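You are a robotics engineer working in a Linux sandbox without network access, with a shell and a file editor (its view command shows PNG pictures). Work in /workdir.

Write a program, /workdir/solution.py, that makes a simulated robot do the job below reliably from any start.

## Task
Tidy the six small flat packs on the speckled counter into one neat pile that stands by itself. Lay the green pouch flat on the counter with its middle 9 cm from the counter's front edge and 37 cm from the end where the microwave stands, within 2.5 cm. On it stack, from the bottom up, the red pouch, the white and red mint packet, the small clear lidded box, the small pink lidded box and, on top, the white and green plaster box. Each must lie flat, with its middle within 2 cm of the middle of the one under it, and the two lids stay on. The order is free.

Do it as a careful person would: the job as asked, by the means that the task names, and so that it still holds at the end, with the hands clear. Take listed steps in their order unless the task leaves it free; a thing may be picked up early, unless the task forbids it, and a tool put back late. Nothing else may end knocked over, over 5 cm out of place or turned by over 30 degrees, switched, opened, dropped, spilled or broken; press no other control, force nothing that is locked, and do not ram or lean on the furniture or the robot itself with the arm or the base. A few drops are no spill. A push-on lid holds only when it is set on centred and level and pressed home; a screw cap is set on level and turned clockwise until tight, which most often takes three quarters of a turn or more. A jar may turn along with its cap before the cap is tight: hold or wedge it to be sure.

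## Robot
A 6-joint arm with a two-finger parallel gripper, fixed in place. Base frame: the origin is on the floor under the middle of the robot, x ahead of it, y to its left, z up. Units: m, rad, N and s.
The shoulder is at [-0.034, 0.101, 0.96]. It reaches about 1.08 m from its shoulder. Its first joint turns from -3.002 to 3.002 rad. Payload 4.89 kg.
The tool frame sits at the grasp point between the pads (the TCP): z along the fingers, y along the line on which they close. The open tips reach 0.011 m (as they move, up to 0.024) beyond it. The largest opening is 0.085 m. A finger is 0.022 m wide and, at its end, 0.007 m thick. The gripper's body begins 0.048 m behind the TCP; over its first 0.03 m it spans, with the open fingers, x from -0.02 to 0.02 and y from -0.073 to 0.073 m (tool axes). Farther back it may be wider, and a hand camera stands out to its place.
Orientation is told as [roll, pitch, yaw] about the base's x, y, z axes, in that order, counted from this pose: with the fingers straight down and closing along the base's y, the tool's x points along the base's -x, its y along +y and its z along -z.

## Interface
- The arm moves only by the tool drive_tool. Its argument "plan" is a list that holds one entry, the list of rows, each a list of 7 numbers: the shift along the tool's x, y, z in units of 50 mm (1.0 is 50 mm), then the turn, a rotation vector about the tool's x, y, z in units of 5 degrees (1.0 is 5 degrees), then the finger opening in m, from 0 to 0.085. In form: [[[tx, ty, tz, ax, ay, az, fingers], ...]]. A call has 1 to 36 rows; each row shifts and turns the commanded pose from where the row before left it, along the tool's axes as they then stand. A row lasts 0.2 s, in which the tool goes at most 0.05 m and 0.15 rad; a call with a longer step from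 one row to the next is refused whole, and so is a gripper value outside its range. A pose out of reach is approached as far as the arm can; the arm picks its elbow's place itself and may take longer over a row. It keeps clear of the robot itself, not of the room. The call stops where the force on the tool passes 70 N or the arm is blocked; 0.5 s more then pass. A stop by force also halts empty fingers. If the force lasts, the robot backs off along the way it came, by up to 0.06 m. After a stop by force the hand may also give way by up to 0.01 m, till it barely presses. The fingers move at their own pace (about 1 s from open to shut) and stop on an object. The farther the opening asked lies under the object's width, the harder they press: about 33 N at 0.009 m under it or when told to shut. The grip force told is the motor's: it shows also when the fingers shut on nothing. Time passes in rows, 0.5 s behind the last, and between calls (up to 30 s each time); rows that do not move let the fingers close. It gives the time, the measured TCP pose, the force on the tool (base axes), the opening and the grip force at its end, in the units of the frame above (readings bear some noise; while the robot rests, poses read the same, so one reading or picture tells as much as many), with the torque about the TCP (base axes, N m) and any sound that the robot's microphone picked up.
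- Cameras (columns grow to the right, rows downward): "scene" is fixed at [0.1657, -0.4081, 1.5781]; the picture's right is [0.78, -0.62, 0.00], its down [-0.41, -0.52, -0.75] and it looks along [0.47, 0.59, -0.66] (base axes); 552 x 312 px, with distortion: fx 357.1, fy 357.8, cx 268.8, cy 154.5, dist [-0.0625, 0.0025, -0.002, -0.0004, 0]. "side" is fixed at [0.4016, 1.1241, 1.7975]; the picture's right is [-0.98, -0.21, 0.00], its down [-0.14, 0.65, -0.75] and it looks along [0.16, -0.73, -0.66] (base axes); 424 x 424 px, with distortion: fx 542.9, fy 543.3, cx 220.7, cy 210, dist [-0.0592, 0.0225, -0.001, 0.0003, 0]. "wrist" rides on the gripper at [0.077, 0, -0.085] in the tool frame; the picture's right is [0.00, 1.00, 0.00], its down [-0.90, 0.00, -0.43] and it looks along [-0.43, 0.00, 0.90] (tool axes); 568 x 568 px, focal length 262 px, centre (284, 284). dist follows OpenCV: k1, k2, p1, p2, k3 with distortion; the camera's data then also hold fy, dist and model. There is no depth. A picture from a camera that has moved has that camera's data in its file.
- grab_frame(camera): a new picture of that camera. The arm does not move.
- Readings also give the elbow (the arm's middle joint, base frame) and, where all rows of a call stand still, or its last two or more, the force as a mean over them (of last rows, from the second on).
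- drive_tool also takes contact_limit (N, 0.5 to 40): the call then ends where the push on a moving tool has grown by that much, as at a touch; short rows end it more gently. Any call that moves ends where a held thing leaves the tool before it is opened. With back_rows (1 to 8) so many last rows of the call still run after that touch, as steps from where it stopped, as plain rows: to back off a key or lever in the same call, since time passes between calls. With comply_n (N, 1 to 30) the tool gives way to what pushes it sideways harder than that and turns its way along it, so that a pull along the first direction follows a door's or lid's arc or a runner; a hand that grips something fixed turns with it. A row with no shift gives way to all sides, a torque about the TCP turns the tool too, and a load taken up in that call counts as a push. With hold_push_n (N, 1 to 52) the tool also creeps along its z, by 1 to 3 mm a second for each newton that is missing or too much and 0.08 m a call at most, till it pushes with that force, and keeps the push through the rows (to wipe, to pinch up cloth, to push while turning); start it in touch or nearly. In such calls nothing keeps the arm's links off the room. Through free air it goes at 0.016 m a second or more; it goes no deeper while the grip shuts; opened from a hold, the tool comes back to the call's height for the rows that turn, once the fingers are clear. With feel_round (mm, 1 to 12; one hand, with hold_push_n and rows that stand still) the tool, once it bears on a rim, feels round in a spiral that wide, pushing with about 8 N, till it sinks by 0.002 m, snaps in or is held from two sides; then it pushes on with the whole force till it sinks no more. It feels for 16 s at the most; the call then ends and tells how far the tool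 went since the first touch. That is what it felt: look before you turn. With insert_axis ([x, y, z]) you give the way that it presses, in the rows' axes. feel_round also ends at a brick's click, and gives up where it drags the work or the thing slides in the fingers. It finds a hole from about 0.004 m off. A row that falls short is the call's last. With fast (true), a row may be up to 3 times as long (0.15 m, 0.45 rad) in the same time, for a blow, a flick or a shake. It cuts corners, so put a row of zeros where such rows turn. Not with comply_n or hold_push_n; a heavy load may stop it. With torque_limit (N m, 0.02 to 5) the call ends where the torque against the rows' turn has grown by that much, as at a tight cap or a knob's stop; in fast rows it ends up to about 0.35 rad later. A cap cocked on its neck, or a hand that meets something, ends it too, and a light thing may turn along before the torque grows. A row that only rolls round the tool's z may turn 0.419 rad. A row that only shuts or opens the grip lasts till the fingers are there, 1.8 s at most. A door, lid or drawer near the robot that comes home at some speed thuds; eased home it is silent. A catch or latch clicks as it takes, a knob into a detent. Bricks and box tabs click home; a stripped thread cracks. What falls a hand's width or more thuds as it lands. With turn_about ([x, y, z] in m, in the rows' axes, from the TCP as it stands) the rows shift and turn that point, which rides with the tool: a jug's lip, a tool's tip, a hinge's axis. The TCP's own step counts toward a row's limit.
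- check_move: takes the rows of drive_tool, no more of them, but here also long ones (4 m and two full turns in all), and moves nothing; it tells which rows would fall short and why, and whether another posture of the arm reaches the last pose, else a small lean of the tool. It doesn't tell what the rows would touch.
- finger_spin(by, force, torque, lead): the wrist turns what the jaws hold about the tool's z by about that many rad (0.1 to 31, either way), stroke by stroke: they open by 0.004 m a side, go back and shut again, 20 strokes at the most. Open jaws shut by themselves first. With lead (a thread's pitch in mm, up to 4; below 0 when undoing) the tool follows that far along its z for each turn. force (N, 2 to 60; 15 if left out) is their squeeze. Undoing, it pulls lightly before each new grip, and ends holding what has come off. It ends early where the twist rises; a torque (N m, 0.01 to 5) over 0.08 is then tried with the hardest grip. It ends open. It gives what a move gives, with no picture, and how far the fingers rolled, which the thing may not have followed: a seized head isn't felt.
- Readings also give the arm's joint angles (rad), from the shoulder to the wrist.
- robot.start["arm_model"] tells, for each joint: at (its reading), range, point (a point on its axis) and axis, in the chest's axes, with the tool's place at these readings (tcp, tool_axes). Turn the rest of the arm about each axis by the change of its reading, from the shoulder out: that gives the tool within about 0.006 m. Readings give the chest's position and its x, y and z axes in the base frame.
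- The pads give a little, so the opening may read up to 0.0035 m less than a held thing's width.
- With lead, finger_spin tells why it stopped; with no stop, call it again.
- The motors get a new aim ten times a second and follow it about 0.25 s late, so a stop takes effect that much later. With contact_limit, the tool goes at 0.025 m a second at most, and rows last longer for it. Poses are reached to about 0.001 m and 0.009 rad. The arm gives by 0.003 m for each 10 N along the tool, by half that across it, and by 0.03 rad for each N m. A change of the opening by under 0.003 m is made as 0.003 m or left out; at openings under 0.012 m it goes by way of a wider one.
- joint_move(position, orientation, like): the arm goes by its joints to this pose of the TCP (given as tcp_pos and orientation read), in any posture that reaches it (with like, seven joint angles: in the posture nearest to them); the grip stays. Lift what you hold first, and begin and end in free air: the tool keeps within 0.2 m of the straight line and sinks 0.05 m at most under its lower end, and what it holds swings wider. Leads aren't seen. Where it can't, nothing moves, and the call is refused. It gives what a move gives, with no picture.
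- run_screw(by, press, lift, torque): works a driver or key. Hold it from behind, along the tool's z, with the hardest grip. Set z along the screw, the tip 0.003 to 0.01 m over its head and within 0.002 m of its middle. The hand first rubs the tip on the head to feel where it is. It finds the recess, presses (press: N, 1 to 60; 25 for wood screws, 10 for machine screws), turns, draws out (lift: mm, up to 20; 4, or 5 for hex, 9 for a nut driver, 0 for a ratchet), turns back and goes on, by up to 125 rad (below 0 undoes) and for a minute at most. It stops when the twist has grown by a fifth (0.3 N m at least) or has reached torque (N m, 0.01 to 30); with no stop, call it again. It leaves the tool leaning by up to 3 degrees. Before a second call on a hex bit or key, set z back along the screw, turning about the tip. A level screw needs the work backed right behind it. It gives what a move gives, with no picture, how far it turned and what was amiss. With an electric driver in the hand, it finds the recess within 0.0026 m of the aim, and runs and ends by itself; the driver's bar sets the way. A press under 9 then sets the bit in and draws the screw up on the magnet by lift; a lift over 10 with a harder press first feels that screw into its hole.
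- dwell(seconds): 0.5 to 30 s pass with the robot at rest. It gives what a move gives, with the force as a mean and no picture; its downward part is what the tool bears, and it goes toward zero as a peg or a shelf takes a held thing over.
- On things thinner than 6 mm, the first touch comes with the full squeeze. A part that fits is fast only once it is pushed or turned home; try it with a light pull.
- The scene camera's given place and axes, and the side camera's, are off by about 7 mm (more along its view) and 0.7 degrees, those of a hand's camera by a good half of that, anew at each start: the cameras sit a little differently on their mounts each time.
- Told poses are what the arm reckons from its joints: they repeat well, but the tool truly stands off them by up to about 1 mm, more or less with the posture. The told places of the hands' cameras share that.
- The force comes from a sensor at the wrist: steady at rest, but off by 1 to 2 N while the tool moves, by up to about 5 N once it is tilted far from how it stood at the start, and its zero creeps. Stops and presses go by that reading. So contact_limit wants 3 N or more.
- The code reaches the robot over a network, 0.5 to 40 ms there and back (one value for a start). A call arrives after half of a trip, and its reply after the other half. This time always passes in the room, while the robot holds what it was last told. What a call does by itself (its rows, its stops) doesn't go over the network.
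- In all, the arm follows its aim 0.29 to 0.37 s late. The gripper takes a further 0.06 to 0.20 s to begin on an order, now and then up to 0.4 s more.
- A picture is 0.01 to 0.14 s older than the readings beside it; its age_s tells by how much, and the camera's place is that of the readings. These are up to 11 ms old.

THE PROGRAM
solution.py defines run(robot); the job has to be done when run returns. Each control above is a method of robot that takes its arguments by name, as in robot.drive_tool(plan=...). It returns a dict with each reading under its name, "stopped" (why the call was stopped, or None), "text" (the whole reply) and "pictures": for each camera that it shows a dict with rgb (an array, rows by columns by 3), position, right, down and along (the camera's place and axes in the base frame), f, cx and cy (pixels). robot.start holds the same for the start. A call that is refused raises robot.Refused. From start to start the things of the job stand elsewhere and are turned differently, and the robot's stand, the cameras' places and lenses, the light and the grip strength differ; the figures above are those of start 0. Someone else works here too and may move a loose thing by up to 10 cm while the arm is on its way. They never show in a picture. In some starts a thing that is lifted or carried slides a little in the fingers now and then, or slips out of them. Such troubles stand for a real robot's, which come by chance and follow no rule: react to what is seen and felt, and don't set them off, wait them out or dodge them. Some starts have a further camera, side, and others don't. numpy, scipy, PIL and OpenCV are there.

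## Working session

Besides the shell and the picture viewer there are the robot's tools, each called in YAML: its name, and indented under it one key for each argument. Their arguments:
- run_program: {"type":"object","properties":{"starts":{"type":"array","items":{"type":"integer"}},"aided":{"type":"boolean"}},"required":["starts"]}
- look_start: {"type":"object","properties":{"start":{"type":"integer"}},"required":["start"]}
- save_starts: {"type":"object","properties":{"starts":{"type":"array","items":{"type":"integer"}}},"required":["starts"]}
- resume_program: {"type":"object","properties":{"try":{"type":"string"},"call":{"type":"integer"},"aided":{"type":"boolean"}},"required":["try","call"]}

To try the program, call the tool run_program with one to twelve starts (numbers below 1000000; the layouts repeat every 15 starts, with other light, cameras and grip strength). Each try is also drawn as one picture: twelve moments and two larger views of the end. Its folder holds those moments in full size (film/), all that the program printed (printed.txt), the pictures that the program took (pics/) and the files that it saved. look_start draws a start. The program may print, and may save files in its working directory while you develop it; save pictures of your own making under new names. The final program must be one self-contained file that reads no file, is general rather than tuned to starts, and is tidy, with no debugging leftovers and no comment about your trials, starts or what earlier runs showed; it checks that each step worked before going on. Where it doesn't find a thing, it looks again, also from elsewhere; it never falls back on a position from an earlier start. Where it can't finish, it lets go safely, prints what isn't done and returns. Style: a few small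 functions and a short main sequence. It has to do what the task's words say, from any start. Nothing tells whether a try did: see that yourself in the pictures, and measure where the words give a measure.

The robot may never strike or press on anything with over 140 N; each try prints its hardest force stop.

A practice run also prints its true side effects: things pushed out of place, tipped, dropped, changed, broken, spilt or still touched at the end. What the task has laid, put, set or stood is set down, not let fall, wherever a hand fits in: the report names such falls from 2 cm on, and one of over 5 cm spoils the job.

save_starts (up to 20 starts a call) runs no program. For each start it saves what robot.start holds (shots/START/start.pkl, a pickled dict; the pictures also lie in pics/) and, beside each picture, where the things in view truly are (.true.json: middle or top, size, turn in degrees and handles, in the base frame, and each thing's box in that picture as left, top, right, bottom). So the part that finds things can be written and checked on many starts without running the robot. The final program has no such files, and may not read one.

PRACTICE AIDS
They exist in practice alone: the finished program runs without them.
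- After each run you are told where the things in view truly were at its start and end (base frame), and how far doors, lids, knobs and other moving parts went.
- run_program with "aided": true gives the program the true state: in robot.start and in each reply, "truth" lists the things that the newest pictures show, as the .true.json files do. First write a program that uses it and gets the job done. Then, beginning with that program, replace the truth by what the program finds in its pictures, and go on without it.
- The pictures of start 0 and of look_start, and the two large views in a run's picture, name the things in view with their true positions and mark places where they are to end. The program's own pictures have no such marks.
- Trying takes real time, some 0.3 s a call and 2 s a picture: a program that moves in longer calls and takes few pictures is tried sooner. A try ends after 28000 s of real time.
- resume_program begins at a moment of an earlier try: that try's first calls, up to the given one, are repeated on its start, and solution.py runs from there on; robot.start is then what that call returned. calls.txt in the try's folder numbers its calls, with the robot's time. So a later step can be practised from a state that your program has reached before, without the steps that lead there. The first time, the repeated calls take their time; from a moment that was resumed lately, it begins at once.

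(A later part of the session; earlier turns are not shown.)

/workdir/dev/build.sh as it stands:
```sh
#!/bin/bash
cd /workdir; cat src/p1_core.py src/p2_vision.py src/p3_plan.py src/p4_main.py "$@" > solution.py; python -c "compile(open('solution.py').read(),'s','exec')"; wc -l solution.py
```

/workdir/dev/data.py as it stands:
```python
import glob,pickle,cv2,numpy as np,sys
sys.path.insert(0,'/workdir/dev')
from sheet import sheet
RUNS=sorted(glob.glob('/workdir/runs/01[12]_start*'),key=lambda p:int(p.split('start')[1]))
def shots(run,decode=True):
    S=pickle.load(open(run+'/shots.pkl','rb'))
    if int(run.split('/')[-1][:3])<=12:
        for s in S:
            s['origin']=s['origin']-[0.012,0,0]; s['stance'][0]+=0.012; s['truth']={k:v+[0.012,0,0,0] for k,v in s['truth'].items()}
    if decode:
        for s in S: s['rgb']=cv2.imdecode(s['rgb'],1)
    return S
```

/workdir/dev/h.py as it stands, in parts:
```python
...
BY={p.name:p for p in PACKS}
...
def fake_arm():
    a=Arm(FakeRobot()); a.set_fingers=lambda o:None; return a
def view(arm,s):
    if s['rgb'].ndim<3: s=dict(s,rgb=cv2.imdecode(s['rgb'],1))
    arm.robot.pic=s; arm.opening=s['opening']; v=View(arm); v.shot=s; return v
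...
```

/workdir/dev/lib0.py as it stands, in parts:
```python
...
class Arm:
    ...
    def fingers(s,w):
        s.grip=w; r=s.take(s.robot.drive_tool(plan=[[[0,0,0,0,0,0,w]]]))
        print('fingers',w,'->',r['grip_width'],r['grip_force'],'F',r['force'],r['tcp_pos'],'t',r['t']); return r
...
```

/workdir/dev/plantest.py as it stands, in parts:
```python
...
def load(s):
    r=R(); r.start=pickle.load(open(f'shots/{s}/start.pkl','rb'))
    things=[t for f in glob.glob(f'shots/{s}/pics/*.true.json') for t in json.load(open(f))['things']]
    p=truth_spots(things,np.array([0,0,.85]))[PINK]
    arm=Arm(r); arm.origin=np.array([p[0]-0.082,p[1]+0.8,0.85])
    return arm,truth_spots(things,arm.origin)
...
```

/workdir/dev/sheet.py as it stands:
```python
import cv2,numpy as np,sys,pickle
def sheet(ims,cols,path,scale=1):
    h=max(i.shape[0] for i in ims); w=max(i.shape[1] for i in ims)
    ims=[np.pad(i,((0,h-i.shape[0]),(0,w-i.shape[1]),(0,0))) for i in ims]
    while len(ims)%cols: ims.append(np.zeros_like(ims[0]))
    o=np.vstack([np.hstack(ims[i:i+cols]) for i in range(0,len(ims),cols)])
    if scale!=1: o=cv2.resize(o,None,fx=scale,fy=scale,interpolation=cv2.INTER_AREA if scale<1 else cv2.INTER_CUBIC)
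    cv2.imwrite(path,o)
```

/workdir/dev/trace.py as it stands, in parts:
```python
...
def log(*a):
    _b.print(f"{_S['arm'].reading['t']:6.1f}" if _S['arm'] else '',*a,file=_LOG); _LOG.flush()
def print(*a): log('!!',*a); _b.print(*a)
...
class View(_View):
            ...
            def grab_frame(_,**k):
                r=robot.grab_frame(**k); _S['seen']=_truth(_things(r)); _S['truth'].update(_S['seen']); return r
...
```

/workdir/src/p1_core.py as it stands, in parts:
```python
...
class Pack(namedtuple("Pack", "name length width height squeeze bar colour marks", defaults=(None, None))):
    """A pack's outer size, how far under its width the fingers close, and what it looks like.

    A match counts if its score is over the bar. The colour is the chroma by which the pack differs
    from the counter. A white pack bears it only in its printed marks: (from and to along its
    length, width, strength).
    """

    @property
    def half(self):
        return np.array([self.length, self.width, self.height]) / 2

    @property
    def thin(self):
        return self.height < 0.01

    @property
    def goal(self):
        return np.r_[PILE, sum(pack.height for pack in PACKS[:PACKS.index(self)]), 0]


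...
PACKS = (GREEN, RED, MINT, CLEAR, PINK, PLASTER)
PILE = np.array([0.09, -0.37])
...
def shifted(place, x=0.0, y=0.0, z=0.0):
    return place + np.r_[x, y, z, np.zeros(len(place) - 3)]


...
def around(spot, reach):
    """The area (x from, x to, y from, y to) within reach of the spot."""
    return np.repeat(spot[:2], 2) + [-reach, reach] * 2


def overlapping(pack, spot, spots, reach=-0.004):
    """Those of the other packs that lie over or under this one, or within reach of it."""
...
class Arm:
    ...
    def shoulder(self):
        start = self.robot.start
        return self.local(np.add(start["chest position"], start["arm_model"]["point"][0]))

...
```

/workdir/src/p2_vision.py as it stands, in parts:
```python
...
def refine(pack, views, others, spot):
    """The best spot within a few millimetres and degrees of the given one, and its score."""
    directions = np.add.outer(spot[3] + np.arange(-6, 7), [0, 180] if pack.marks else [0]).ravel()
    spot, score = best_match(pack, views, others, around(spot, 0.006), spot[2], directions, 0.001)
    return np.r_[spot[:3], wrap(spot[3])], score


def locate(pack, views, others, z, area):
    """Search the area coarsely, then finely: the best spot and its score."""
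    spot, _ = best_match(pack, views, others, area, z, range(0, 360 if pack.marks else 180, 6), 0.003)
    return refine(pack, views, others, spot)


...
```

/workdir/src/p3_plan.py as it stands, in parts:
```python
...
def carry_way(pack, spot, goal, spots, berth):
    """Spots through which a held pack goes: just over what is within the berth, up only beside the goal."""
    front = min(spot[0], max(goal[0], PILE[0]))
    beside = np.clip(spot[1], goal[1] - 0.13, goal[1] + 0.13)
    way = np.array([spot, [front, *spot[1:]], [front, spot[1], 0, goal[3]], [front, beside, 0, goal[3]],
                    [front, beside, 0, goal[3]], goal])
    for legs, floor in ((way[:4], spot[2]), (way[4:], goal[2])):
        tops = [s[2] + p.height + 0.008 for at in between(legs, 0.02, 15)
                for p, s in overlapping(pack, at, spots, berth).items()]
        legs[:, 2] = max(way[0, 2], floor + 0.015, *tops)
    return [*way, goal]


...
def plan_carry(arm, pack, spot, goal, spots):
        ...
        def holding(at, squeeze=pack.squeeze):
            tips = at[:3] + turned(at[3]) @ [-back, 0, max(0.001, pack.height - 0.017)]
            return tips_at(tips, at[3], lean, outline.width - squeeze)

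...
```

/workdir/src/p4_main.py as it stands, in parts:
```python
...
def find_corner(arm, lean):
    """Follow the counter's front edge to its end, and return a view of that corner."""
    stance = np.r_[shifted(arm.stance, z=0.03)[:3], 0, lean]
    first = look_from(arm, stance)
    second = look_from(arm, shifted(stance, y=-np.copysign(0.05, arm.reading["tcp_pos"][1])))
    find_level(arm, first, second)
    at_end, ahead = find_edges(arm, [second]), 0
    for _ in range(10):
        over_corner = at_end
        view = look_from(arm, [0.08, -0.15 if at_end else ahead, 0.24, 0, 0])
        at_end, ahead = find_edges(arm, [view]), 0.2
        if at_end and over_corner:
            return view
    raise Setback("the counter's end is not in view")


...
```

View /workdir/v/a.png

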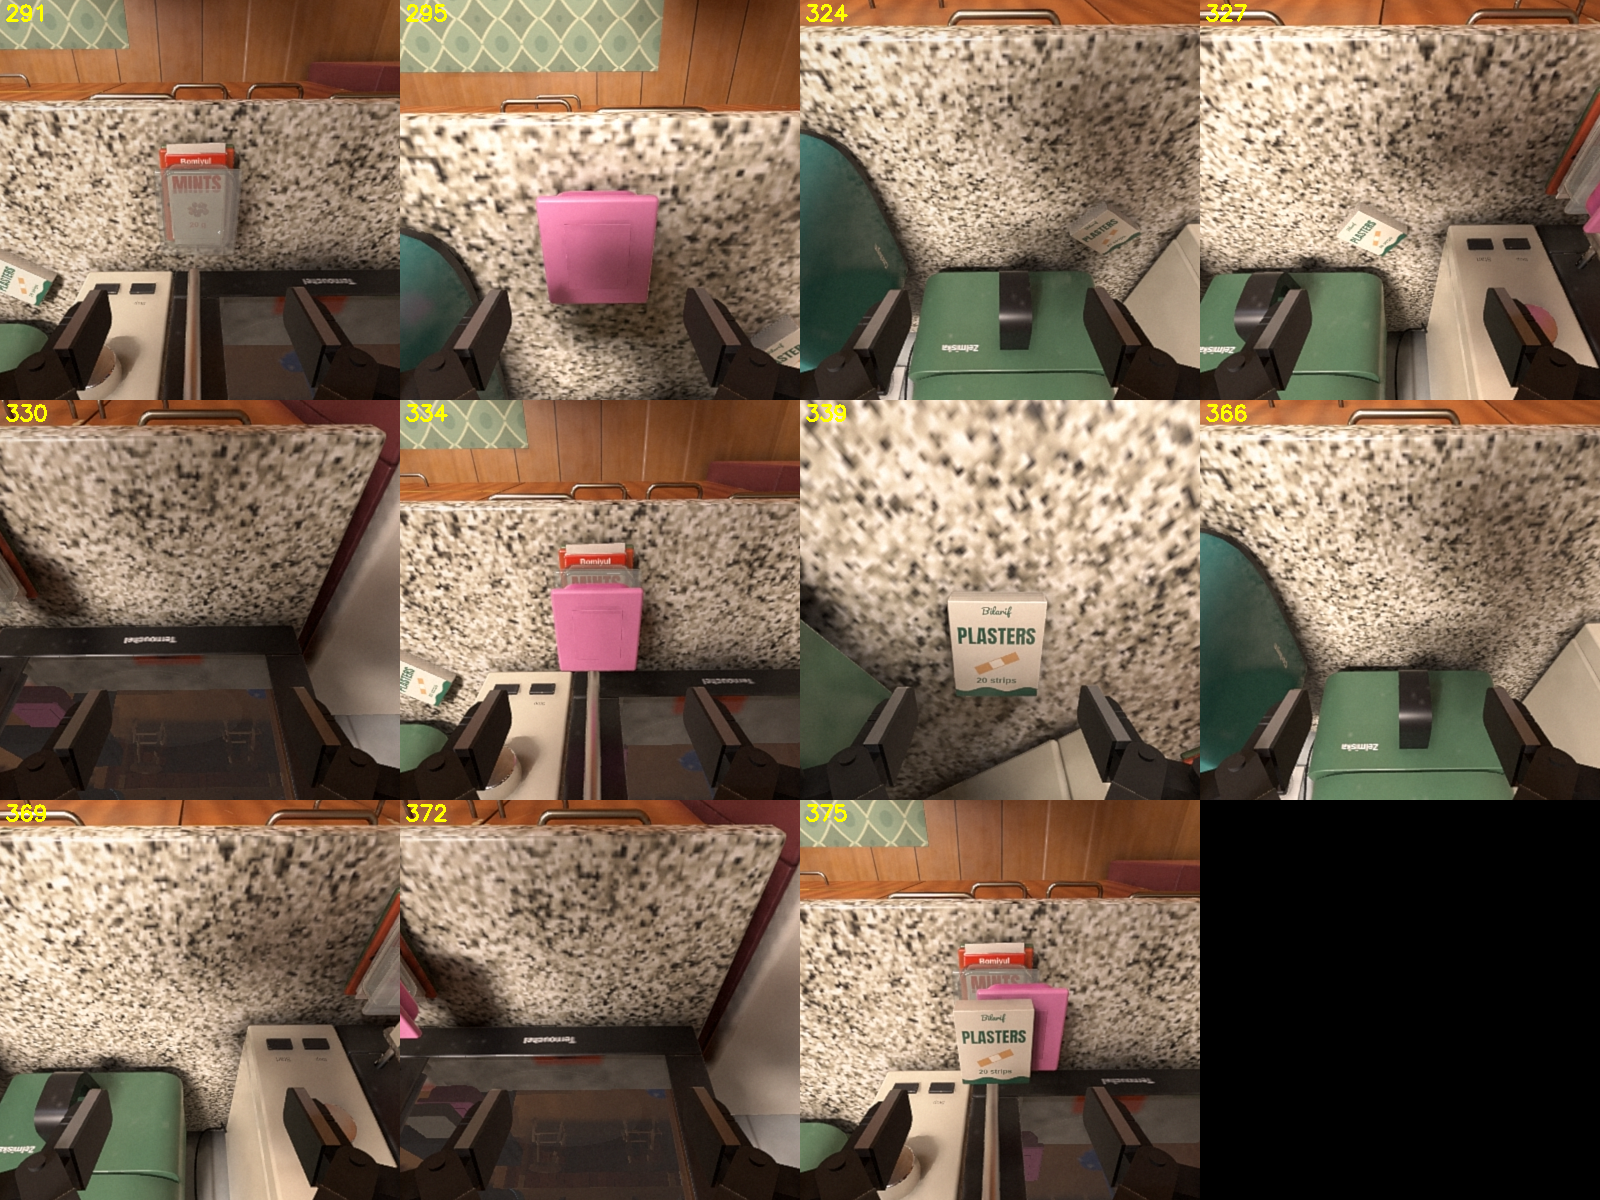

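```bash
cd /workdir; cat > solution.py <<'E'
import numpy as np, cv2
def show(robot,tag):
    r=robot.grab_frame(camera="wrist"); cv2.imwrite(f'm_{tag}.png',r['pictures']['wrist']['rgb'][:,:,::-1])
    t=r['truth']; t=t['things'] if isinstance(t,dict) else t
    print(tag,[(x['name'],x.get('centre'),x.get('yaw'),x.get('tilt')) for x in t if x['name'] in('plaster box','food box lid')])
def run(robot):
    r=robot.start
    print(r['tcp_pos'],r['grip_width'],r['grip_force'],r['force'],r['orientation'])
    show(robot,'a')
    w=0.055
    for i in range(4):
        r=robot.drive_tool(plan=[[[0,0.01625/0.05,0,0,0,0,w]]*2])
        print(r['tcp_pos'],r['grip_width'],r['grip_force'],r['force'],r['stopped']); show(robot,f'b{i}')
E
```

```text
(no output)
```

resume_program:
  try: "030_start402"
  call: 315
  aided: true

```text
start 402: the program ran to its end; ended at 502 s after 9 calls; force stops 0; side effects: box pink tipped; plaster box is still touched; picture: runs/031_start402/film.png
truly, at the start (base frame, m): kelp pouch middle [0.75, 0.553, 0.853], turned 180.0 degrees; kitchen counter top [0.688, -0.6, 0.85], turned -90.0 degrees; chilli pouch middle [0.716, 0.397, 0.853], turned 180.0 degrees; mint packet middle [0.628, 0.127, 0.854], turned 90.0 degrees; food box middle [0.67, -0.07, 0.864], turned 180.0 degrees; food box middle [0.67, -0.2, 0.861], turned 180.0 degrees; food box lid middle [0.67, -0.07, 0.882], turned 180.0 degrees; plaster box middle [0.8, -0.014, 0.859], turned 143.0 degrees; food box lid middle [0.67, -0.2, 0.876], turned 180.0 degrees
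truly, at the end (base frame, m): kelp pouch middle [0.679, 0.231, 0.853], turned -90.0 degrees; kitchen counter top [0.688, -0.6, 0.85], turned -90.0 degrees; chilli pouch middle [0.681, 0.23, 0.86], turned -90.0 degrees; mint packet middle [0.678, 0.231, 0.868], turned 91.0 degrees; food box middle [0.678, 0.231, 0.886], turned 180.0 degrees; food box middle [0.684, 0.296, 0.884], turned -171.0 degrees; food box lid middle [0.678, 0.231, 0.904], turned 180.0 degrees; plaster box middle [0.68, 0.231, 0.947], turned 90.0 degrees; food box lid middle [0.682, 0.31, 0.89], turned -171.0 degrees; microwave time dial middle [0.771, 0.141, 1.007], turned to -0.0 degrees (shut 0.0, open 330.0); microwave stop button middle [0.78, 0.163, 0.899], slid to -0.0 (shut 0.0, open 0.002); microwave start button middle [0.78, 0.119, 0.899], slid to -0.0 (shut 0.0, open 0.002); microwave door middle [0.796, 0.386, 1.001], turned to 0.0 degrees (shut 0.0, open 100.0); counter second drawer middle [0.795, 0.15, 0.724], slid to 0.0 (shut 0.0, open 0.37); microwave turntable middle [0.977, 0.377, 0.898], turned to 0.0 degrees (shut 0.0, open 90.0); counter first drawer middle [0.795, 0.45, 0.724], slid to 0.0 (shut 0.0, open 0.37)
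truly, parts that move: microwave door turns from 0 (shut) to 100 (open) degrees: 0 at the start, 0 to 0 on the way, 0 at the end; microwave time dial turns from 0 (shut) to 330 (open) degrees: -0 at the start, -0 to -0 on the way, -0 at the end; microwave stop button slides from 0 (shut) to 2 (open) mm: -0 at the start, -0 to -0 on the way, -0 at the end; microwave turntable turns from 0 (shut) to 90 (open) degrees: 0 at the start, 0 to 0 on the way, 0 at the end; counter first drawer slides from 0 (shut) to 370 (open) mm: 0 at the start, 0 to 0 on the way, 0 at the end; microwave start button slides from 0 (shut) to 2 (open) mm: -0 at the start, -0 to -0 on the way, -0 at the end; kimchi fridge dial turns from 0 (shut) to 90 (open) degrees: 0 at the start, 0 to 0 on the way, 0 at the end; counter second drawer slides from 0 (shut) to 370 (open) mm: 0 at the start, 0 to 0 on the way, 0 at the end
[0.6774, 0.1008, 0.9736] 0.0591 9.7 [-0.5, -0.1, -0.9] [-0.003, -0.089, -0.005]
a [('food box lid', [0.678, 0.231, 0.904], 179.0, 0), ('plaster box', [0.68, 0.101, 0.947], 90.0, 0), ('food box lid', [0.678, 0.231, 0.934], -180.0, 0)]
[0.6775, 0.1337, 0.9742] 0.0591 9.7 [-0.8, -0.4, -0.9] None
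b0 [('food box lid', [0.678, 0.231, 0.904], 179.0, 0), ('plaster box', [0.68, 0.134, 0.947], 90.0, 0), ('food box lid', [0.678, 0.231, 0.934], -180.0, 0)]
[0.6771, 0.1657, 0.9738] 0.0591 9.6 [0.1, -1.0, -1.2] None
b1 [('food box lid', [0.678, 0.231, 0.904], 179.0, 0), ('plaster box', [0.68, 0.166, 0.947], 90.0, 0), ('food box lid', [0.678, 0.232, 0.934], -180.0, 0)]
[0.6778, 0.1978, 0.9739] 0.0591 9.2 [0.1, -0.5, -0.9] None
b2 [('food box lid', [0.678, 0.231, 0.904], 179.0, 0), ('plaster box', [0.681, 0.198, 0.947], 90.0, 0), ('food box lid', [0.678, 0.264, 0.934], -180.0, 0)]
[0.6772, 0.2304, 0.9738] 0.0591 9.5 [-0.2, -0.9, -0.8] None
b3 [('food box lid', [0.678, 0.231, 0.904], 180.0, 0), ('plaster box', [0.68, 0.231, 0.947], 90.0, 0), ('food box lid', [0.682, 0.31, 0.89], -171.0, 69)]
```

```bash
cd /workdir; dev/build.sh
```

```text
923 solution.py
```

```bash
cd /workdir; python - <<'E'
import glob,re
n=0
for f in sorted(glob.glob('runs/0[12]*/log.txt')):
    pack=None;g=None
    for l in open(f):
        m=re.search(r'plan (\w+ \w+) Carry',l)
        if m: pack=m[1]
        if 'gripped' in l: g=l.split('gripped')[1].split('[')[0]
        m=re.search(r'set down (\w+) \[([^\]]*)\]',l)
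        if m:
            n+=1; v=[float(x) for x in m[2].split()]
            if v[2]>1.5 or m[1]!='True': print(f.split('/')[1],pack,m[1],v,g,l.split(']')[-1].strip())
print(n)
E
grep -h "held thing left" runs/0[12]*/log.txt | grep stopped.stopped | sed 's/the held.*\[ *\(.*\)\] \[.*/\1/' | awk '{print $1,$6,$7,$8,$9}' | tail -30 | tr '\n' ';'
```

```text
013_start0 green pouch True [-0.6, -0.7, 3.2]  0.0677 4.3  0.068
013_start7 plaster box True [-0.1, -0.7, 7.9]  0.0591 14.6  0.0591
016_start3 red pouch True [-0.1, -0.2, 2.5]  0.0671 2.2  0.0679
016_start8 green pouch True [-0.0, -0.8, 2.7]  0.0673 4.2  0.0677
017_start3 green pouch True [-0.1, 0.3, 3.4] None 0.0679
017_start4 green pouch True [-0.0, -0.2, 5.5] None 0.0659
019_start8 green pouch True [0.6, -0.1, 5.2]  0.0648 8.6  0.0625
020_start101 green pouch True [-0.0, -0.4, 3.0]  0.0645 7.8  0.0645
020_start106 green pouch True [-0.1, 0.1, 3.0]  0.0645 7.2  0.0648
020_start109 green pouch True [-0.4, -0.3, 3.4]  0.0644 7.9  0.0647
020_start109 red pouch True [0.4, -0.2, 1.8]  0.0644 7.5  0.0644
025_start238 green pouch True [0.3, -0.8, 2.6]  0.0648 6.6  0.0651
025_start238 mint packet False [0.7, -0.4, 5.0]  0.0605 17.6  0.0556
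025_start251 plaster box True [-0.4, 0.5, 1.8]  0.0597 12.0  0.0593
025_start272 red pouch True [-0.5, -0.5, 3.1]  0.0639 8.0  0.0624
028_start13 green pouch True [-0.4, 0.0, 2.8]  0.0644 10.7  0.0639
029_start216 red pouch True [0.2, -0.3, 2.7]  0.0636 9.1  0.064
029_start265 red pouch True [0.8, -0.6, 3.0]  0.0644 7.8  0.0647
029_start265 plaster box True [-0.5, 0.3, 1.8]  0.0595 12.2  0.0592
308
77.0 1: 0.067 -0.0499 0.0195;151.8 5: 0.0856 -0.3272 0.0406;225.0 2: 0.078 -0.087 0.0772;117.9 1: 0.0915 -0.0904 0.0206;75.9 1: 0.0673 -0.0498 0.0191;193.2 1: 0.0798 -0.1959 0.0189;244.1 7: 0.0571 -0.2398 0.0332;170.2 1: 0.088 -0.2196 0.0258;171.6 1: 0.088 -0.2196 0.0266;241.8 1: 0.0979 -0.2271 0.0193;243.6 1: 0.0978 -0.227 0.0198;245.0 3: 0.0978 -0.2267 0.0342;352.0 1: 0.0903 -0.3437 0.0263;77.5 1: 0.0668 -0.0509 0.0204;80.8 1: 0.067 -0.0508 0.0211;148.0 9: 0.0659 -0.2129 0.0344;190.3 1: 0.0624 -0.1623 0.0259;193.7 1: 0.0623 -0.1623 0.0263;203.5 1: 0.0626 -0.24 0.041;297.0 1: 0.0641 -0.2437 0.0251;1363.4 7: 0.0888 -0.6138 0.0393;1409.1 6: 0.0887 -0.5008 0.0386;76.1 1: 0.0667 -0.0505 0.0182;79.5 1: 0.0663 -0.0506 0.0185;81.0 4: 0.067 -0.0499 0.0344;188.0 7: 0.0861 -0.203 0.0352;314.8 1: 0.0894 -0.3704 0.0405;605.0 15: 0.089 -0.5709 0.0385;569.1 7: 0.0843 -0.5787 0.0398;142.1 7: 0.0882 -0.3699 0.0347;
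```

```bash
cd /workdir; python - <<'E'
import sys,glob,json;sys.path.insert(0,'dev')
from sheet import *
ims=[]
fs=sorted(glob.glob('runs/030_start404/pics/*_wrist.png'),key=lambda p:int(p.split('/')[-1].split('_')[0]))[:12]
for f in fs:
    im=cv2.imread(f); n=f.split('/')[-1][:3]; cv2.putText(im,n,(5,30),0,1,(0,255,255),2); ims.append(im)
    j=json.load(open(f[:-3]+'json')); print(n,j['position'],j['along'])
sheet(ims,4,'v/a.png',0.6)
E
```

```text
000 [0.2253, 0.326, 1.1508] [0.432, 0.0005, -0.9019]
003 [0.2068, 0.3259, 1.1507] [0.6423, -0.0003, -0.7664]
006 [0.2068, 0.3259, 1.1507] [0.6423, -0.0003, -0.7664]
010 [0.2068, 0.3259, 1.1507] [0.6423, -0.0003, -0.7664]
013 [0.2068, 0.3259, 1.1507] [0.6423, -0.0003, -0.7664]
016 [0.2179, 0.3263, 1.1958] [0.51, -0.0019, -0.8601]
020 [0.2187, 0.276, 1.195] [0.5105, -0.0019, -0.8599]
024 [0.5673, 0.2779, 1.17] [0.4313, -0.0018, -0.9022]
027 [0.5949, 0.3958, 1.1704] [0.431, -0.0016, -0.9023]
031 [0.6017, 0.4842, 1.0558] [0.1999, -0.5458, -0.8137]
035 [0.6019, 0.214, 1.0556] [0.198, 0.5466, -0.8137]
038 [0.5474, 0.3999, 1.0889] [0.7733, 0.0019, -0.6341]
```

View /workdir/v/a.png

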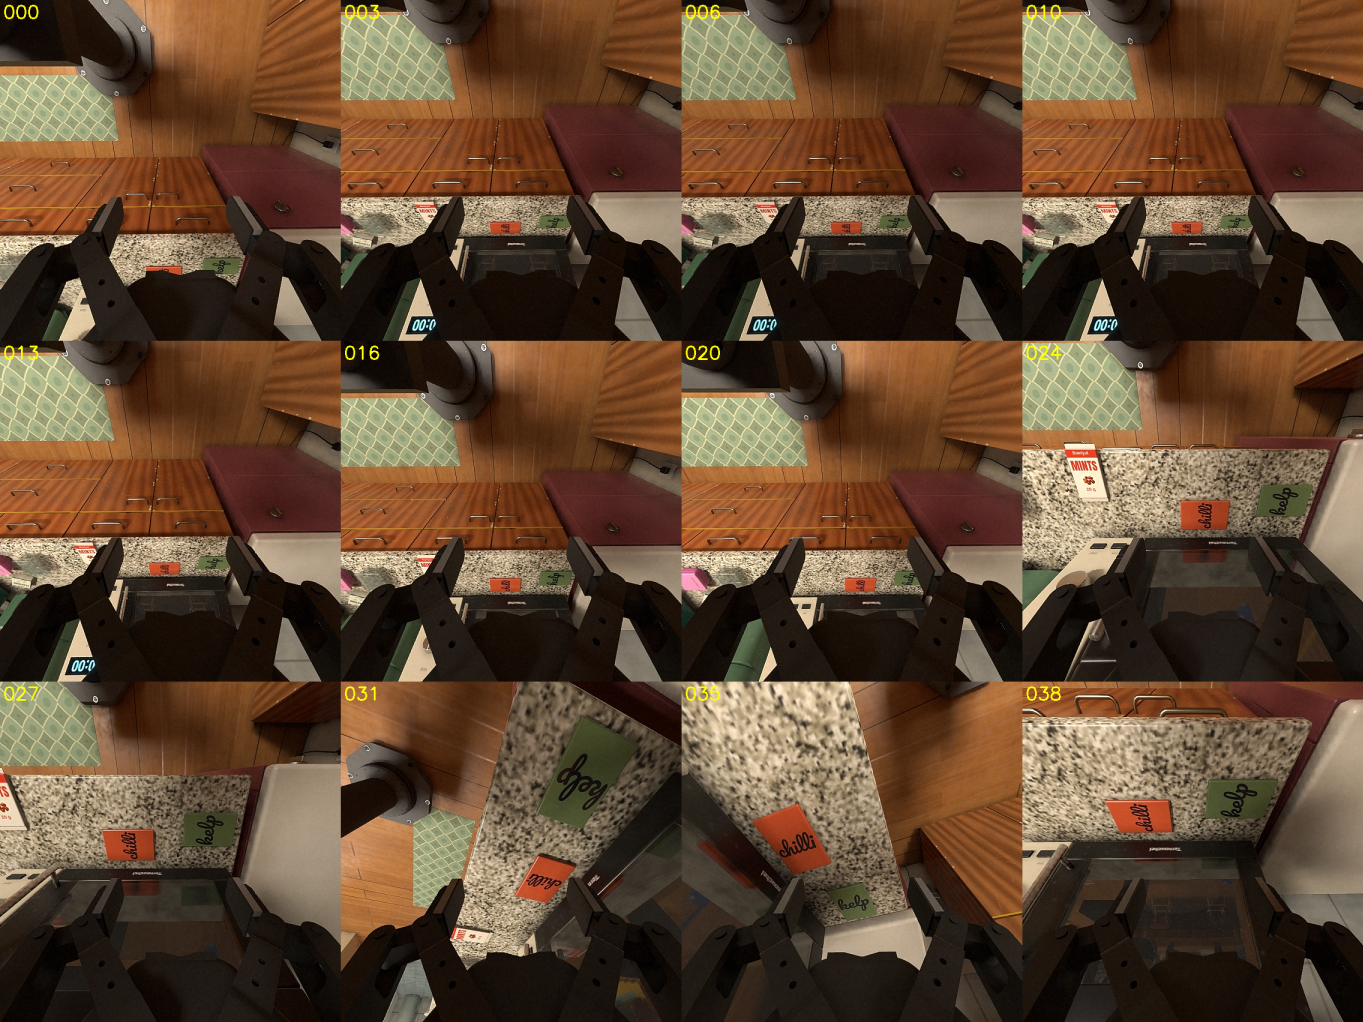

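```bash
cd /workdir; cat > solution.py <<'E'
def run(robot):
    print(robot.start["text"])
E
```

```text
(no output)
```

resume_program:
  try: "030_start404"
  call: 1

```text
start 404: the program ran to its end; ended at 1 s after 0 calls; force stops 0; side effects: none; picture: runs/032_start404/film.png
truly, at the start (base frame, m): kelp pouch middle [0.695, 0.477, 0.853], turned 180.0 degrees; kitchen counter top [0.688, -0.65, 0.85], turned -90.0 degrees; chilli pouch middle [0.73, 0.303, 0.853], turned 180.0 degrees; mint packet middle [0.635, 0.062, 0.854], turned 90.0 degrees; food box middle [0.67, -0.12, 0.864], turned 180.0 degrees; food box middle [0.67, -0.25, 0.861], turned 180.0 degrees; food box lid middle [0.67, -0.12, 0.882], turned 180.0 degrees; plaster box middle [0.795, -0.243, 0.859], turned -123.0 degrees; food box lid middle [0.67, -0.25, 0.876], turned 180.0 degrees
truly, at the end (base frame, m): kelp pouch middle [0.695, 0.477, 0.853], turned 180.0 degrees; kitchen counter top [0.688, -0.65, 0.85], turned -90.0 degrees; chilli pouch middle [0.73, 0.303, 0.853], turned 180.0 degrees; mint packet middle [0.635, 0.062, 0.854], turned 90.0 degrees; food box middle [0.67, -0.12, 0.864], turned 180.0 degrees; food box middle [0.67, -0.25, 0.861], turned 180.0 degrees; food box lid middle [0.67, -0.12, 0.882], turned 180.0 degrees; plaster box middle [0.795, -0.243, 0.859], turned -123.0 degrees; food box lid middle [0.67, -0.25, 0.876], turned 180.0 degrees
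t: 1.4
tcp_pos: [0.3026, 0.3252, 1.0881]
orientation: [0.0, -0.253, -0.002]
force: [0.7, -0.1, -0.8]
ft_torque: [-0.01, 0.05, 0.0]
grip_width: 0.0853
grip_force: 0.0
joint angles: [0.693, -0.33, 0.0, 2.053, 1.918, 1.731, 0.679]
elbow: [-0.0501, -0.0831, 1.362]
out of reach, approached as far as the arm can: row 4 (row 4: the arm would meet the robot's body; short by 0.007 m and 0.087 rad)
joints allow a turn about the tool's z of: [2.269, -3.665]
chest position: [0.0001, 0.0001, 0.96]
chest axes: [[1.0, 0.0, 0.0], [0.0, 1.0, 0.0], [0.0, 0.0, 1.0]]
```

```bash
cd /workdir; dev/build.sh
```

```text
923 solution.py
```

```bash
cd /workdir; ls -t dev/*.py | head -14 | tr '\n' ' '; cat dev/h.py; cat dev/t33.py | head -30; cat dev/drop.py | head -40; grep -l "counter is not in view" runs/*/printed.txt; ls -d runs/02[0-9]*/shots.pkl | wc -l
```

```text
dev/good3.py dev/trace.py dev/t36.py dev/plantest.py dev/t35.py dev/t34.py dev/fk.py dev/good2.py dev/t33.py dev/t32.py dev/t31.py dev/rounds.py dev/t30.py dev/stats.py import sys,time; sys.path.insert(0,'/workdir/dev')
from data import *
exec(open('/workdir/src/p1_core.py').read()+open('/workdir/src/p2_vision.py').read())
np.set_printoptions(precision=3,suppress=True,linewidth=200)
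BY={p.name:p for p in PACKS}
class FakeRobot:
    start={'orientation':[0,0,0]}
    def grab_frame(self,camera): return {'pictures':{'wrist':self.pic}}
def fake_arm():
    a=Arm(FakeRobot()); a.set_fingers=lambda o:None; return a
def view(arm,s):
    if s['rgb'].ndim<3: s=dict(s,rgb=cv2.imdecode(s['rgb'],1))
    arm.robot.pic=s; arm.opening=s['opening']; v=View(arm); v.shot=s; return v
def rgb(c): return np.uint8(np.clip(np.exp(c)-8,0,255))[:,:,::-1].copy()
from h import *
import glob,json
corner={}
for f in glob.glob('/workdir/shots/*/pics/*.true.json'):
    st=int(f.split('/')[-3]); J=json.load(open(f)); T=J['things'] if isinstance(J,dict) else J
    for t in T:
        if t['name']=='food box lid' and t['size'][0]<0.088: corner[st%15]=np.r_[np.array(t.get('centre') or t['middle'])[:2]-[0.082,-0.8],0.85]
R=[]
for f in glob.glob('/workdir/shots/*/start.pkl'):
    st=int(f.split('/')[-2]); S=pickle.load(open(f,'rb'))
    class Rb: start=S
    a=Arm(Rb); a.origin=corner[st%15]; s0=a.stance; s1=np.r_[shifted(s0,z=0.03)[:3],0,20]; s2=shifted(s1,y=-np.copysign(0.05,S['tcp_pos'][1]))
    s3=np.array([0.08,s2[1],0.24,0,0]); sts=between([s0,s1,s2,s3]); 
    g=gap(hand_balls(sts,OPEN),FIXTURES); w=wrist_balls(sts,a.shoulder); gw=gap(w,FIXTURES) if w is not None else -1
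    R.append([st,*s0,g,gw,gap(hand_balls(s0[None],OPEN),FIXTURES)])
R=np.array(R); print(len(R)); print('min',R.min(0)); print('max',R.max(0)); print(R[np.argsort(R[:,6])[:5]]); print(R[np.argsort(R[:,7])[:3]])

_D={(0.37, 0.47, 1.11): (None, 0.072, -0.062, -0.07, -0.075, -0.06), (0.47, -0.28, 1.09): (None, None, None, -0.035, None, -0.04), (0.55, -0.08, 1.09): (None, None, -0.33, -0.06, -0.062, -0.05), (0.4, 0.2, 1.17): (None, None, -0.04, -0.043, None, -0.045)}
_carry=carry; _done=set(); _spots={}
_wrap('move_pack',before=lambda arm,p,g,s:_spots.update(s))
def carry(arm,pack,plan):
    here=arm.robot.start['tcp_pos']; dy=_D[min(_D,key=lambda k:np.linalg.norm(np.subtract(k,here)))][PACKS.index(pack)]
    if pack in _done or dy is None: return _carry(arm,pack,plan)
    y=(_spots[RED][1] if pack==GREEN else PILE[1])+dy
    try:
        grip(arm,pack,plan)
        for i,st in enumerate(plan.way):
            a=arm.stance
            if i>1 and (a[1]-y)*(st[1]-y)<0:
                arm.go(a+(st-a)*(y-a[1])/(st[1]-a[1]),step=0.02); _done.add(pack); raise Setback(f'TEST DROP {pack.name} {dy}')
            arm.go(st,step=0.02 if i else 0.005)
        _done.add(pack); raise Setback('TEST DROP at the end')
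    finally:
        arm.set_fingers(plan.opening); arm.move(backed_off(arm.stance,0.05),step=0.015)
runs/030_start404/printed.txt
30
```

```bash
cd /workdir; cat > dev/cov.py <<'E'
from h import *
import glob,itertools,cv2
cv2.setNumThreads(1)
def surveys(run):
    S=pickle.load(open(run+'/shots.pkl','rb'))
    for _,g in itertools.groupby(S,key=lambda s:id(s['tag'])):
        g=list(g)
        if g[0]['tag'][0]!='survey': continue
        arm=fake_arm(); s=g[0]; arm.origin,arm.bearing,arm.mount,arm.tint=s['origin'],s['bearing'],s['mount'],s['tint']
        truth={}
        for s in g: truth.update(s['truth'])
        yield g[0]['t'],[view(arm,s) for s in g],{BY[n]:v for n,v in g[0]['tag'][1].items()},truth
if __name__=='__main__':
  R=[]
  runs=sorted(r[:-10] for r in glob.glob('/workdir/runs/02[0-9]*/shots.pkl'))[int(sys.argv[1])::2]
  for run in runs:
    for t,views,known,truth in surveys(run):
        order=list(known)
        for i,pack in enumerate(order):
            above={p:(np.r_[truth[p.name][:2],known[p][2],truth[p.name][3]] if p.name in truth else known[p]) for p in order[i+1:]}
            above=overlapping(pack,known[pack],above)
            if not above: continue
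            moved,score=locate(pack,views,above,known[pack][2],around(known[pack],0.04))
            here,s0=refine(pack,views,above,known[pack])
            err=np.linalg.norm(truth[pack.name][:2]-known[pack][:2]) if pack.name in truth else np.nan
            R.append((run.split('/')[-1],t,pack.name,len(above),score,s0,moved-known[pack],err))
    pickle.dump(R,open(f'/workdir/v/cov{sys.argv[1]}.pkl','wb'))
E
cd dev; (timeout 570 python cov.py 0 > ../v/c0.txt 2>&1 &) ; timeout 570 python cov.py 1 2>&1 | tail -3; cat ../v/c0.txt | tail -3; python - <<'E'
import pickle,numpy as np
np.set_printoptions(precision=3,suppress=True,linewidth=200)
R=sum((pickle.load(open(f'../v/cov{i}.pkl','rb')) for i in (0,1)),[])
print(len(R),len({r[0] for r in R}))
for n in ('green pouch','red pouch','mint packet','clear box','pink box'):
    for k in range(1,6):
        A=np.array([[r[4],r[5],r[4]-r[5]] for r in R if r[2]==n and r[3]==k])
        if len(A): print(n,k,len(A),'best',np.percentile(A[:,0],[0,50,100]),'here',np.percentile(A[:,1],[0,50,100]),'gain',np.percentile(A[:,2],[50,90,100]))
E
```

```text
728 30
green pouch 1 37 best [-0.     0.     0.011] here [-0.     0.     0.011] gain [0. 0. 0.]
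green pouch 2 33 best [-0.     0.     0.009] here [-0.     0.     0.009] gain [0. 0. 0.]
green pouch 3 91 best [-0.     0.     0.009] here [-0.     0.     0.009] gain [-0.  0.  0.]
green pouch 4 53 best [-0.   -0.    0.01] here [-0.   -0.    0.01] gain [-0.  0.  0.]
green pouch 5 28 best [-0.   -0.    0.01] here [-0.   -0.    0.01] gain [0. 0. 0.]
red pouch 1 33 best [0.098 0.111 0.181] here [0.098 0.111 0.181] gain [0. 0. 0.]
red pouch 2 91 best [-0.019 -0.008  0.118] here [-0.019 -0.008  0.118] gain [0. 0. 0.]
red pouch 3 53 best [-0.02  -0.014 -0.005] here [-0.02  -0.014 -0.005] gain [0. 0. 0.]
red pouch 4 28 best [-0.02  -0.013 -0.005] here [-0.02  -0.013 -0.005] gain [0. 0. 0.]
mint packet 1 91 best [0.024 0.131 0.674] here [0.016 0.109 0.674] gain [0.005 0.031 0.046]
mint packet 2 53 best [0.023 0.069 0.174] here [0.018 0.057 0.171] gain [0.008 0.015 0.023]
mint packet 3 28 best [0.037 0.158 0.336] here [0.01  0.059 0.173] gain [0.101 0.173 0.308]
clear box 1 53 best [0.033 0.058 0.163] here [0.003 0.02  0.061] gain [0.033 0.057 0.143]
clear box 2 28 best [0.074 0.142 0.183] here [0.019 0.041 0.089] gain [0.1   0.135 0.149]
pink box 1 28 best [0.043 0.091 0.125] here [0.027 0.074 0.107] gain [0.014 0.024 0.029]
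```

```bash
cd /workdir; python - <<'E'
p='src/p1_core.py'; s=open(p).read()
s=s.replace('''    @property
    def goal(self):''','''    @property
    def bite(self):
        """How far down its sides the fingertips reach, and so how far it can slide down between them."""
        return min(self.height - 0.001, 0.017)

    @property
    def goal(self):''')
open(p,'w').write(s)
p='src/p3_plan.py'; s=open(p).read()
s=s.replace("tops = [s[2] + p.height + 0.008 for at in","tops = [s[2] + p.height + pack.bite + 0.008 for at in")
s=s.replace("[-back, 0, max(0.001, pack.height - 0.017)]","[-back, 0, pack.height - pack.bite]")
s=s.replace('"""Spots through which a held pack goes: just over what is within the berth, up only beside the goal."""','''"""Spots through which a held pack goes; it rises to the goal's height only beside the goal.

    It stays low, but clears what lies within the berth even if it slides down in the fingers.
    """''')
open(p,'w').write(s)
p='src/p4_main.py'; s=open(p).read()
s=s.replace('''    stance = np.r_[shifted(arm.stance, z=0.03)[:3], 0, lean]
''','''    cramped = max(0.45 - arm.reading["tcp_pos"][0], 0)  # near its base the arm has no room to lean the hand
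    stance = np.r_[shifted(arm.stance, x=cramped, z=0.03)[:3], 0, lean]
''')
open(p,'w').write(s)
E
cat > dev/offs.py <<'E'

_O={}
Pack.goal=property(lambda s:np.r_[PILE+_O.get(s.name,0),sum(p.height for p in PACKS[:PACKS.index(s)]),0])
_run2=run
def run(robot):
    key=tuple(np.round(robot.start['tcp_pos'],2)); i=int(np.argmin([np.linalg.norm(np.subtract(k,key)) for k in _KEYS]))
    dirs=[(0,1),(0,-1),(-1,0),(0.5,0.87),(-0.7,-0.7)]
    for j,p in enumerate(PACKS[i%2:5:2]): _O[p.name]=0.017*np.array(dirs[(i//2+j)%5])
    log('offsets',_O); _run2(robot)
E
python - <<'E'
import pickle
S=[238,246,251,258,261,272]
open('dev/offs.py','a').write('_KEYS='+str([pickle.load(open(f'shots/{s}/start.pkl','rb'))['tcp_pos'] for s in S])+'\n')
E
cd dev; sed -i 's/s1=np.r_\[shifted(s0,z=0.03)/s1=np.r_[shifted(s0,x=max(0.45-S["tcp_pos"][0],0),z=0.03)/; s/wrist_balls(sts,a.shoulder)/wrist_balls(sts,a.shoulder,0)/' t33.py; python t33.py; cd ..; python dev/plantest.py | grep -v Slide | cut -c1-150 | head -40; dev/build.sh dev/trace.py dev/offs.py
```

```text
95
min [ 0.    -0.27  -0.951  0.212 -0.115 -0.115  0.006  0.04   0.006]
max [279.      0.219  -0.12    0.321   0.229   0.229   0.145   0.163   0.391]
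[[235.      0.219  -0.75    0.239  -0.115  -0.115   0.006   0.04    0.006]
 [204.     -0.135  -0.92    0.229  -0.     -0.      0.039   0.163   0.166]
 [214.     -0.151  -0.951   0.249  -0.     -0.      0.039   0.163   0.187]
 [260.     -0.224  -0.927   0.321  -0.115  -0.      0.039   0.163   0.283]
 [239.     -0.152  -0.903   0.28   -0.      0.115   0.039   0.163   0.201]]
[[235.      0.219  -0.75    0.239  -0.115  -0.115   0.006   0.04    0.006]
 [220.      0.171  -0.844   0.293  -0.     -0.      0.07    0.062   0.076]
 [ 10.      0.109  -0.459   0.273  -0.     -0.      0.046   0.126   0.046]]
start 0 [0.538 0.6   0.85 ]
start 1 [0.588 0.6   0.85 ]
   green pouch [  0.109  -0.093   0.    -90.   ] Carry (array([  0.109,  -0.092,   0.016, -90.   ,   5.   ]), 0.075, np.float64(0.021)) 0.02
start 2 [0.538 0.6   0.85 ]
   green pouch [  0.058  -0.106   0.    -90.   ] Carry (array([  0.058,  -0.105,   0.016, -90.   ,   5.   ]), 0.075, np.float64(0.021)) 0.02
   clear box [ 0.082 -0.67   0.     0.   ] Carry (array([ 0.081, -0.67 ,  0.033,  0.   ,  5.   ]), 0.078, np.float64(0.043)) 0.01
   pink box [ 0.082 -0.8    0.     0.   ] Carry (array([ 0.081, -0.8  ,  0.029,  0.   ,  5.   ]), 0.073, np.float64(0.043)) 0.02
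start 3 [0.538 0.55  0.85 ]
start 4 [0.638 0.6   0.85 ]
   green pouch [  0.067  -0.051   0.    -90.   ] Carry (array([  0.067,  -0.05 ,   0.016, -90.   ,   5.   ]), 0.075, np.float64(0.021)) 0.02
start 5 [0.638 0.55  0.85 ]
   green pouch [  0.082  -0.055   0.    -90.   ] Carry (array([  0.082,  -0.054,   0.016, -90.   ,   5.   ]), 0.075, np.float64(0.021)) 0.02
1013 solution.pyTraceback (most recent call last):
  File "/workdir/dev/plantest.py", line 27, in <module>
    q,goal=next_move(arm,PACKS[PACKS.index(pack):],spots); assert q==pack; p=plan_move(arm,pack,goal,spots)
                                                                             ~~~~~~~~~^^^^^^^^^^^^^^^^^^^^^
  File "<string>", line 443, in plan_move
  File "<string>", line 405, in plan_slide
Setback: there is no way to take the mint packet
```

```bash
cd /workdir; python - <<'E'
p='src/p3_plan.py'; s=open(p).read()
s=s.replace('''    for legs, floor in ((way[:4], spot[2]), (way[4:], goal[2])):
        tops = [s[2] + p.height + pack.bite + 0.008 for at in''','''    for legs, floor, sag in ((way[:4], spot[2], 0), (way[4:], goal[2], pack.bite)):
        tops = [s[2] + p.height + sag + 0.008 for at in''')
s=s.replace('''"""Spots through which a held pack goes; it rises to the goal's height only beside the goal.

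    It stays low, but clears what lies within the berth even if it slides down in the fingers.
    """''','''"""Spots through which a held pack goes: just over what is within the berth, up only beside the goal.

    On the last leg it is high enough to clear the pile even if it has slid down in the fingers.
    """''')
open(p,'w').write(s)
E
python dev/plantest.py | grep -c . ; (timeout 500 python dev/mc.py move 0 > v/mc0.txt 2>&1 &) ; timeout 500 python dev/mc.py move 1 > v/mc1.txt 2>&1; sleep 15; grep Counter v/mc0.txt v/mc1.txt; dev/build.sh dev/trace.py dev/offs.py
```

```text
44
v/mc0.txt:Counter({'Carry': 250, 'Slide Carry': 127, 'FAIL ': 7})
v/mc1.txt:Counter({'Carry': 222, 'Slide Carry': 107, 'FAIL ': 7})
1013 solution.py
```

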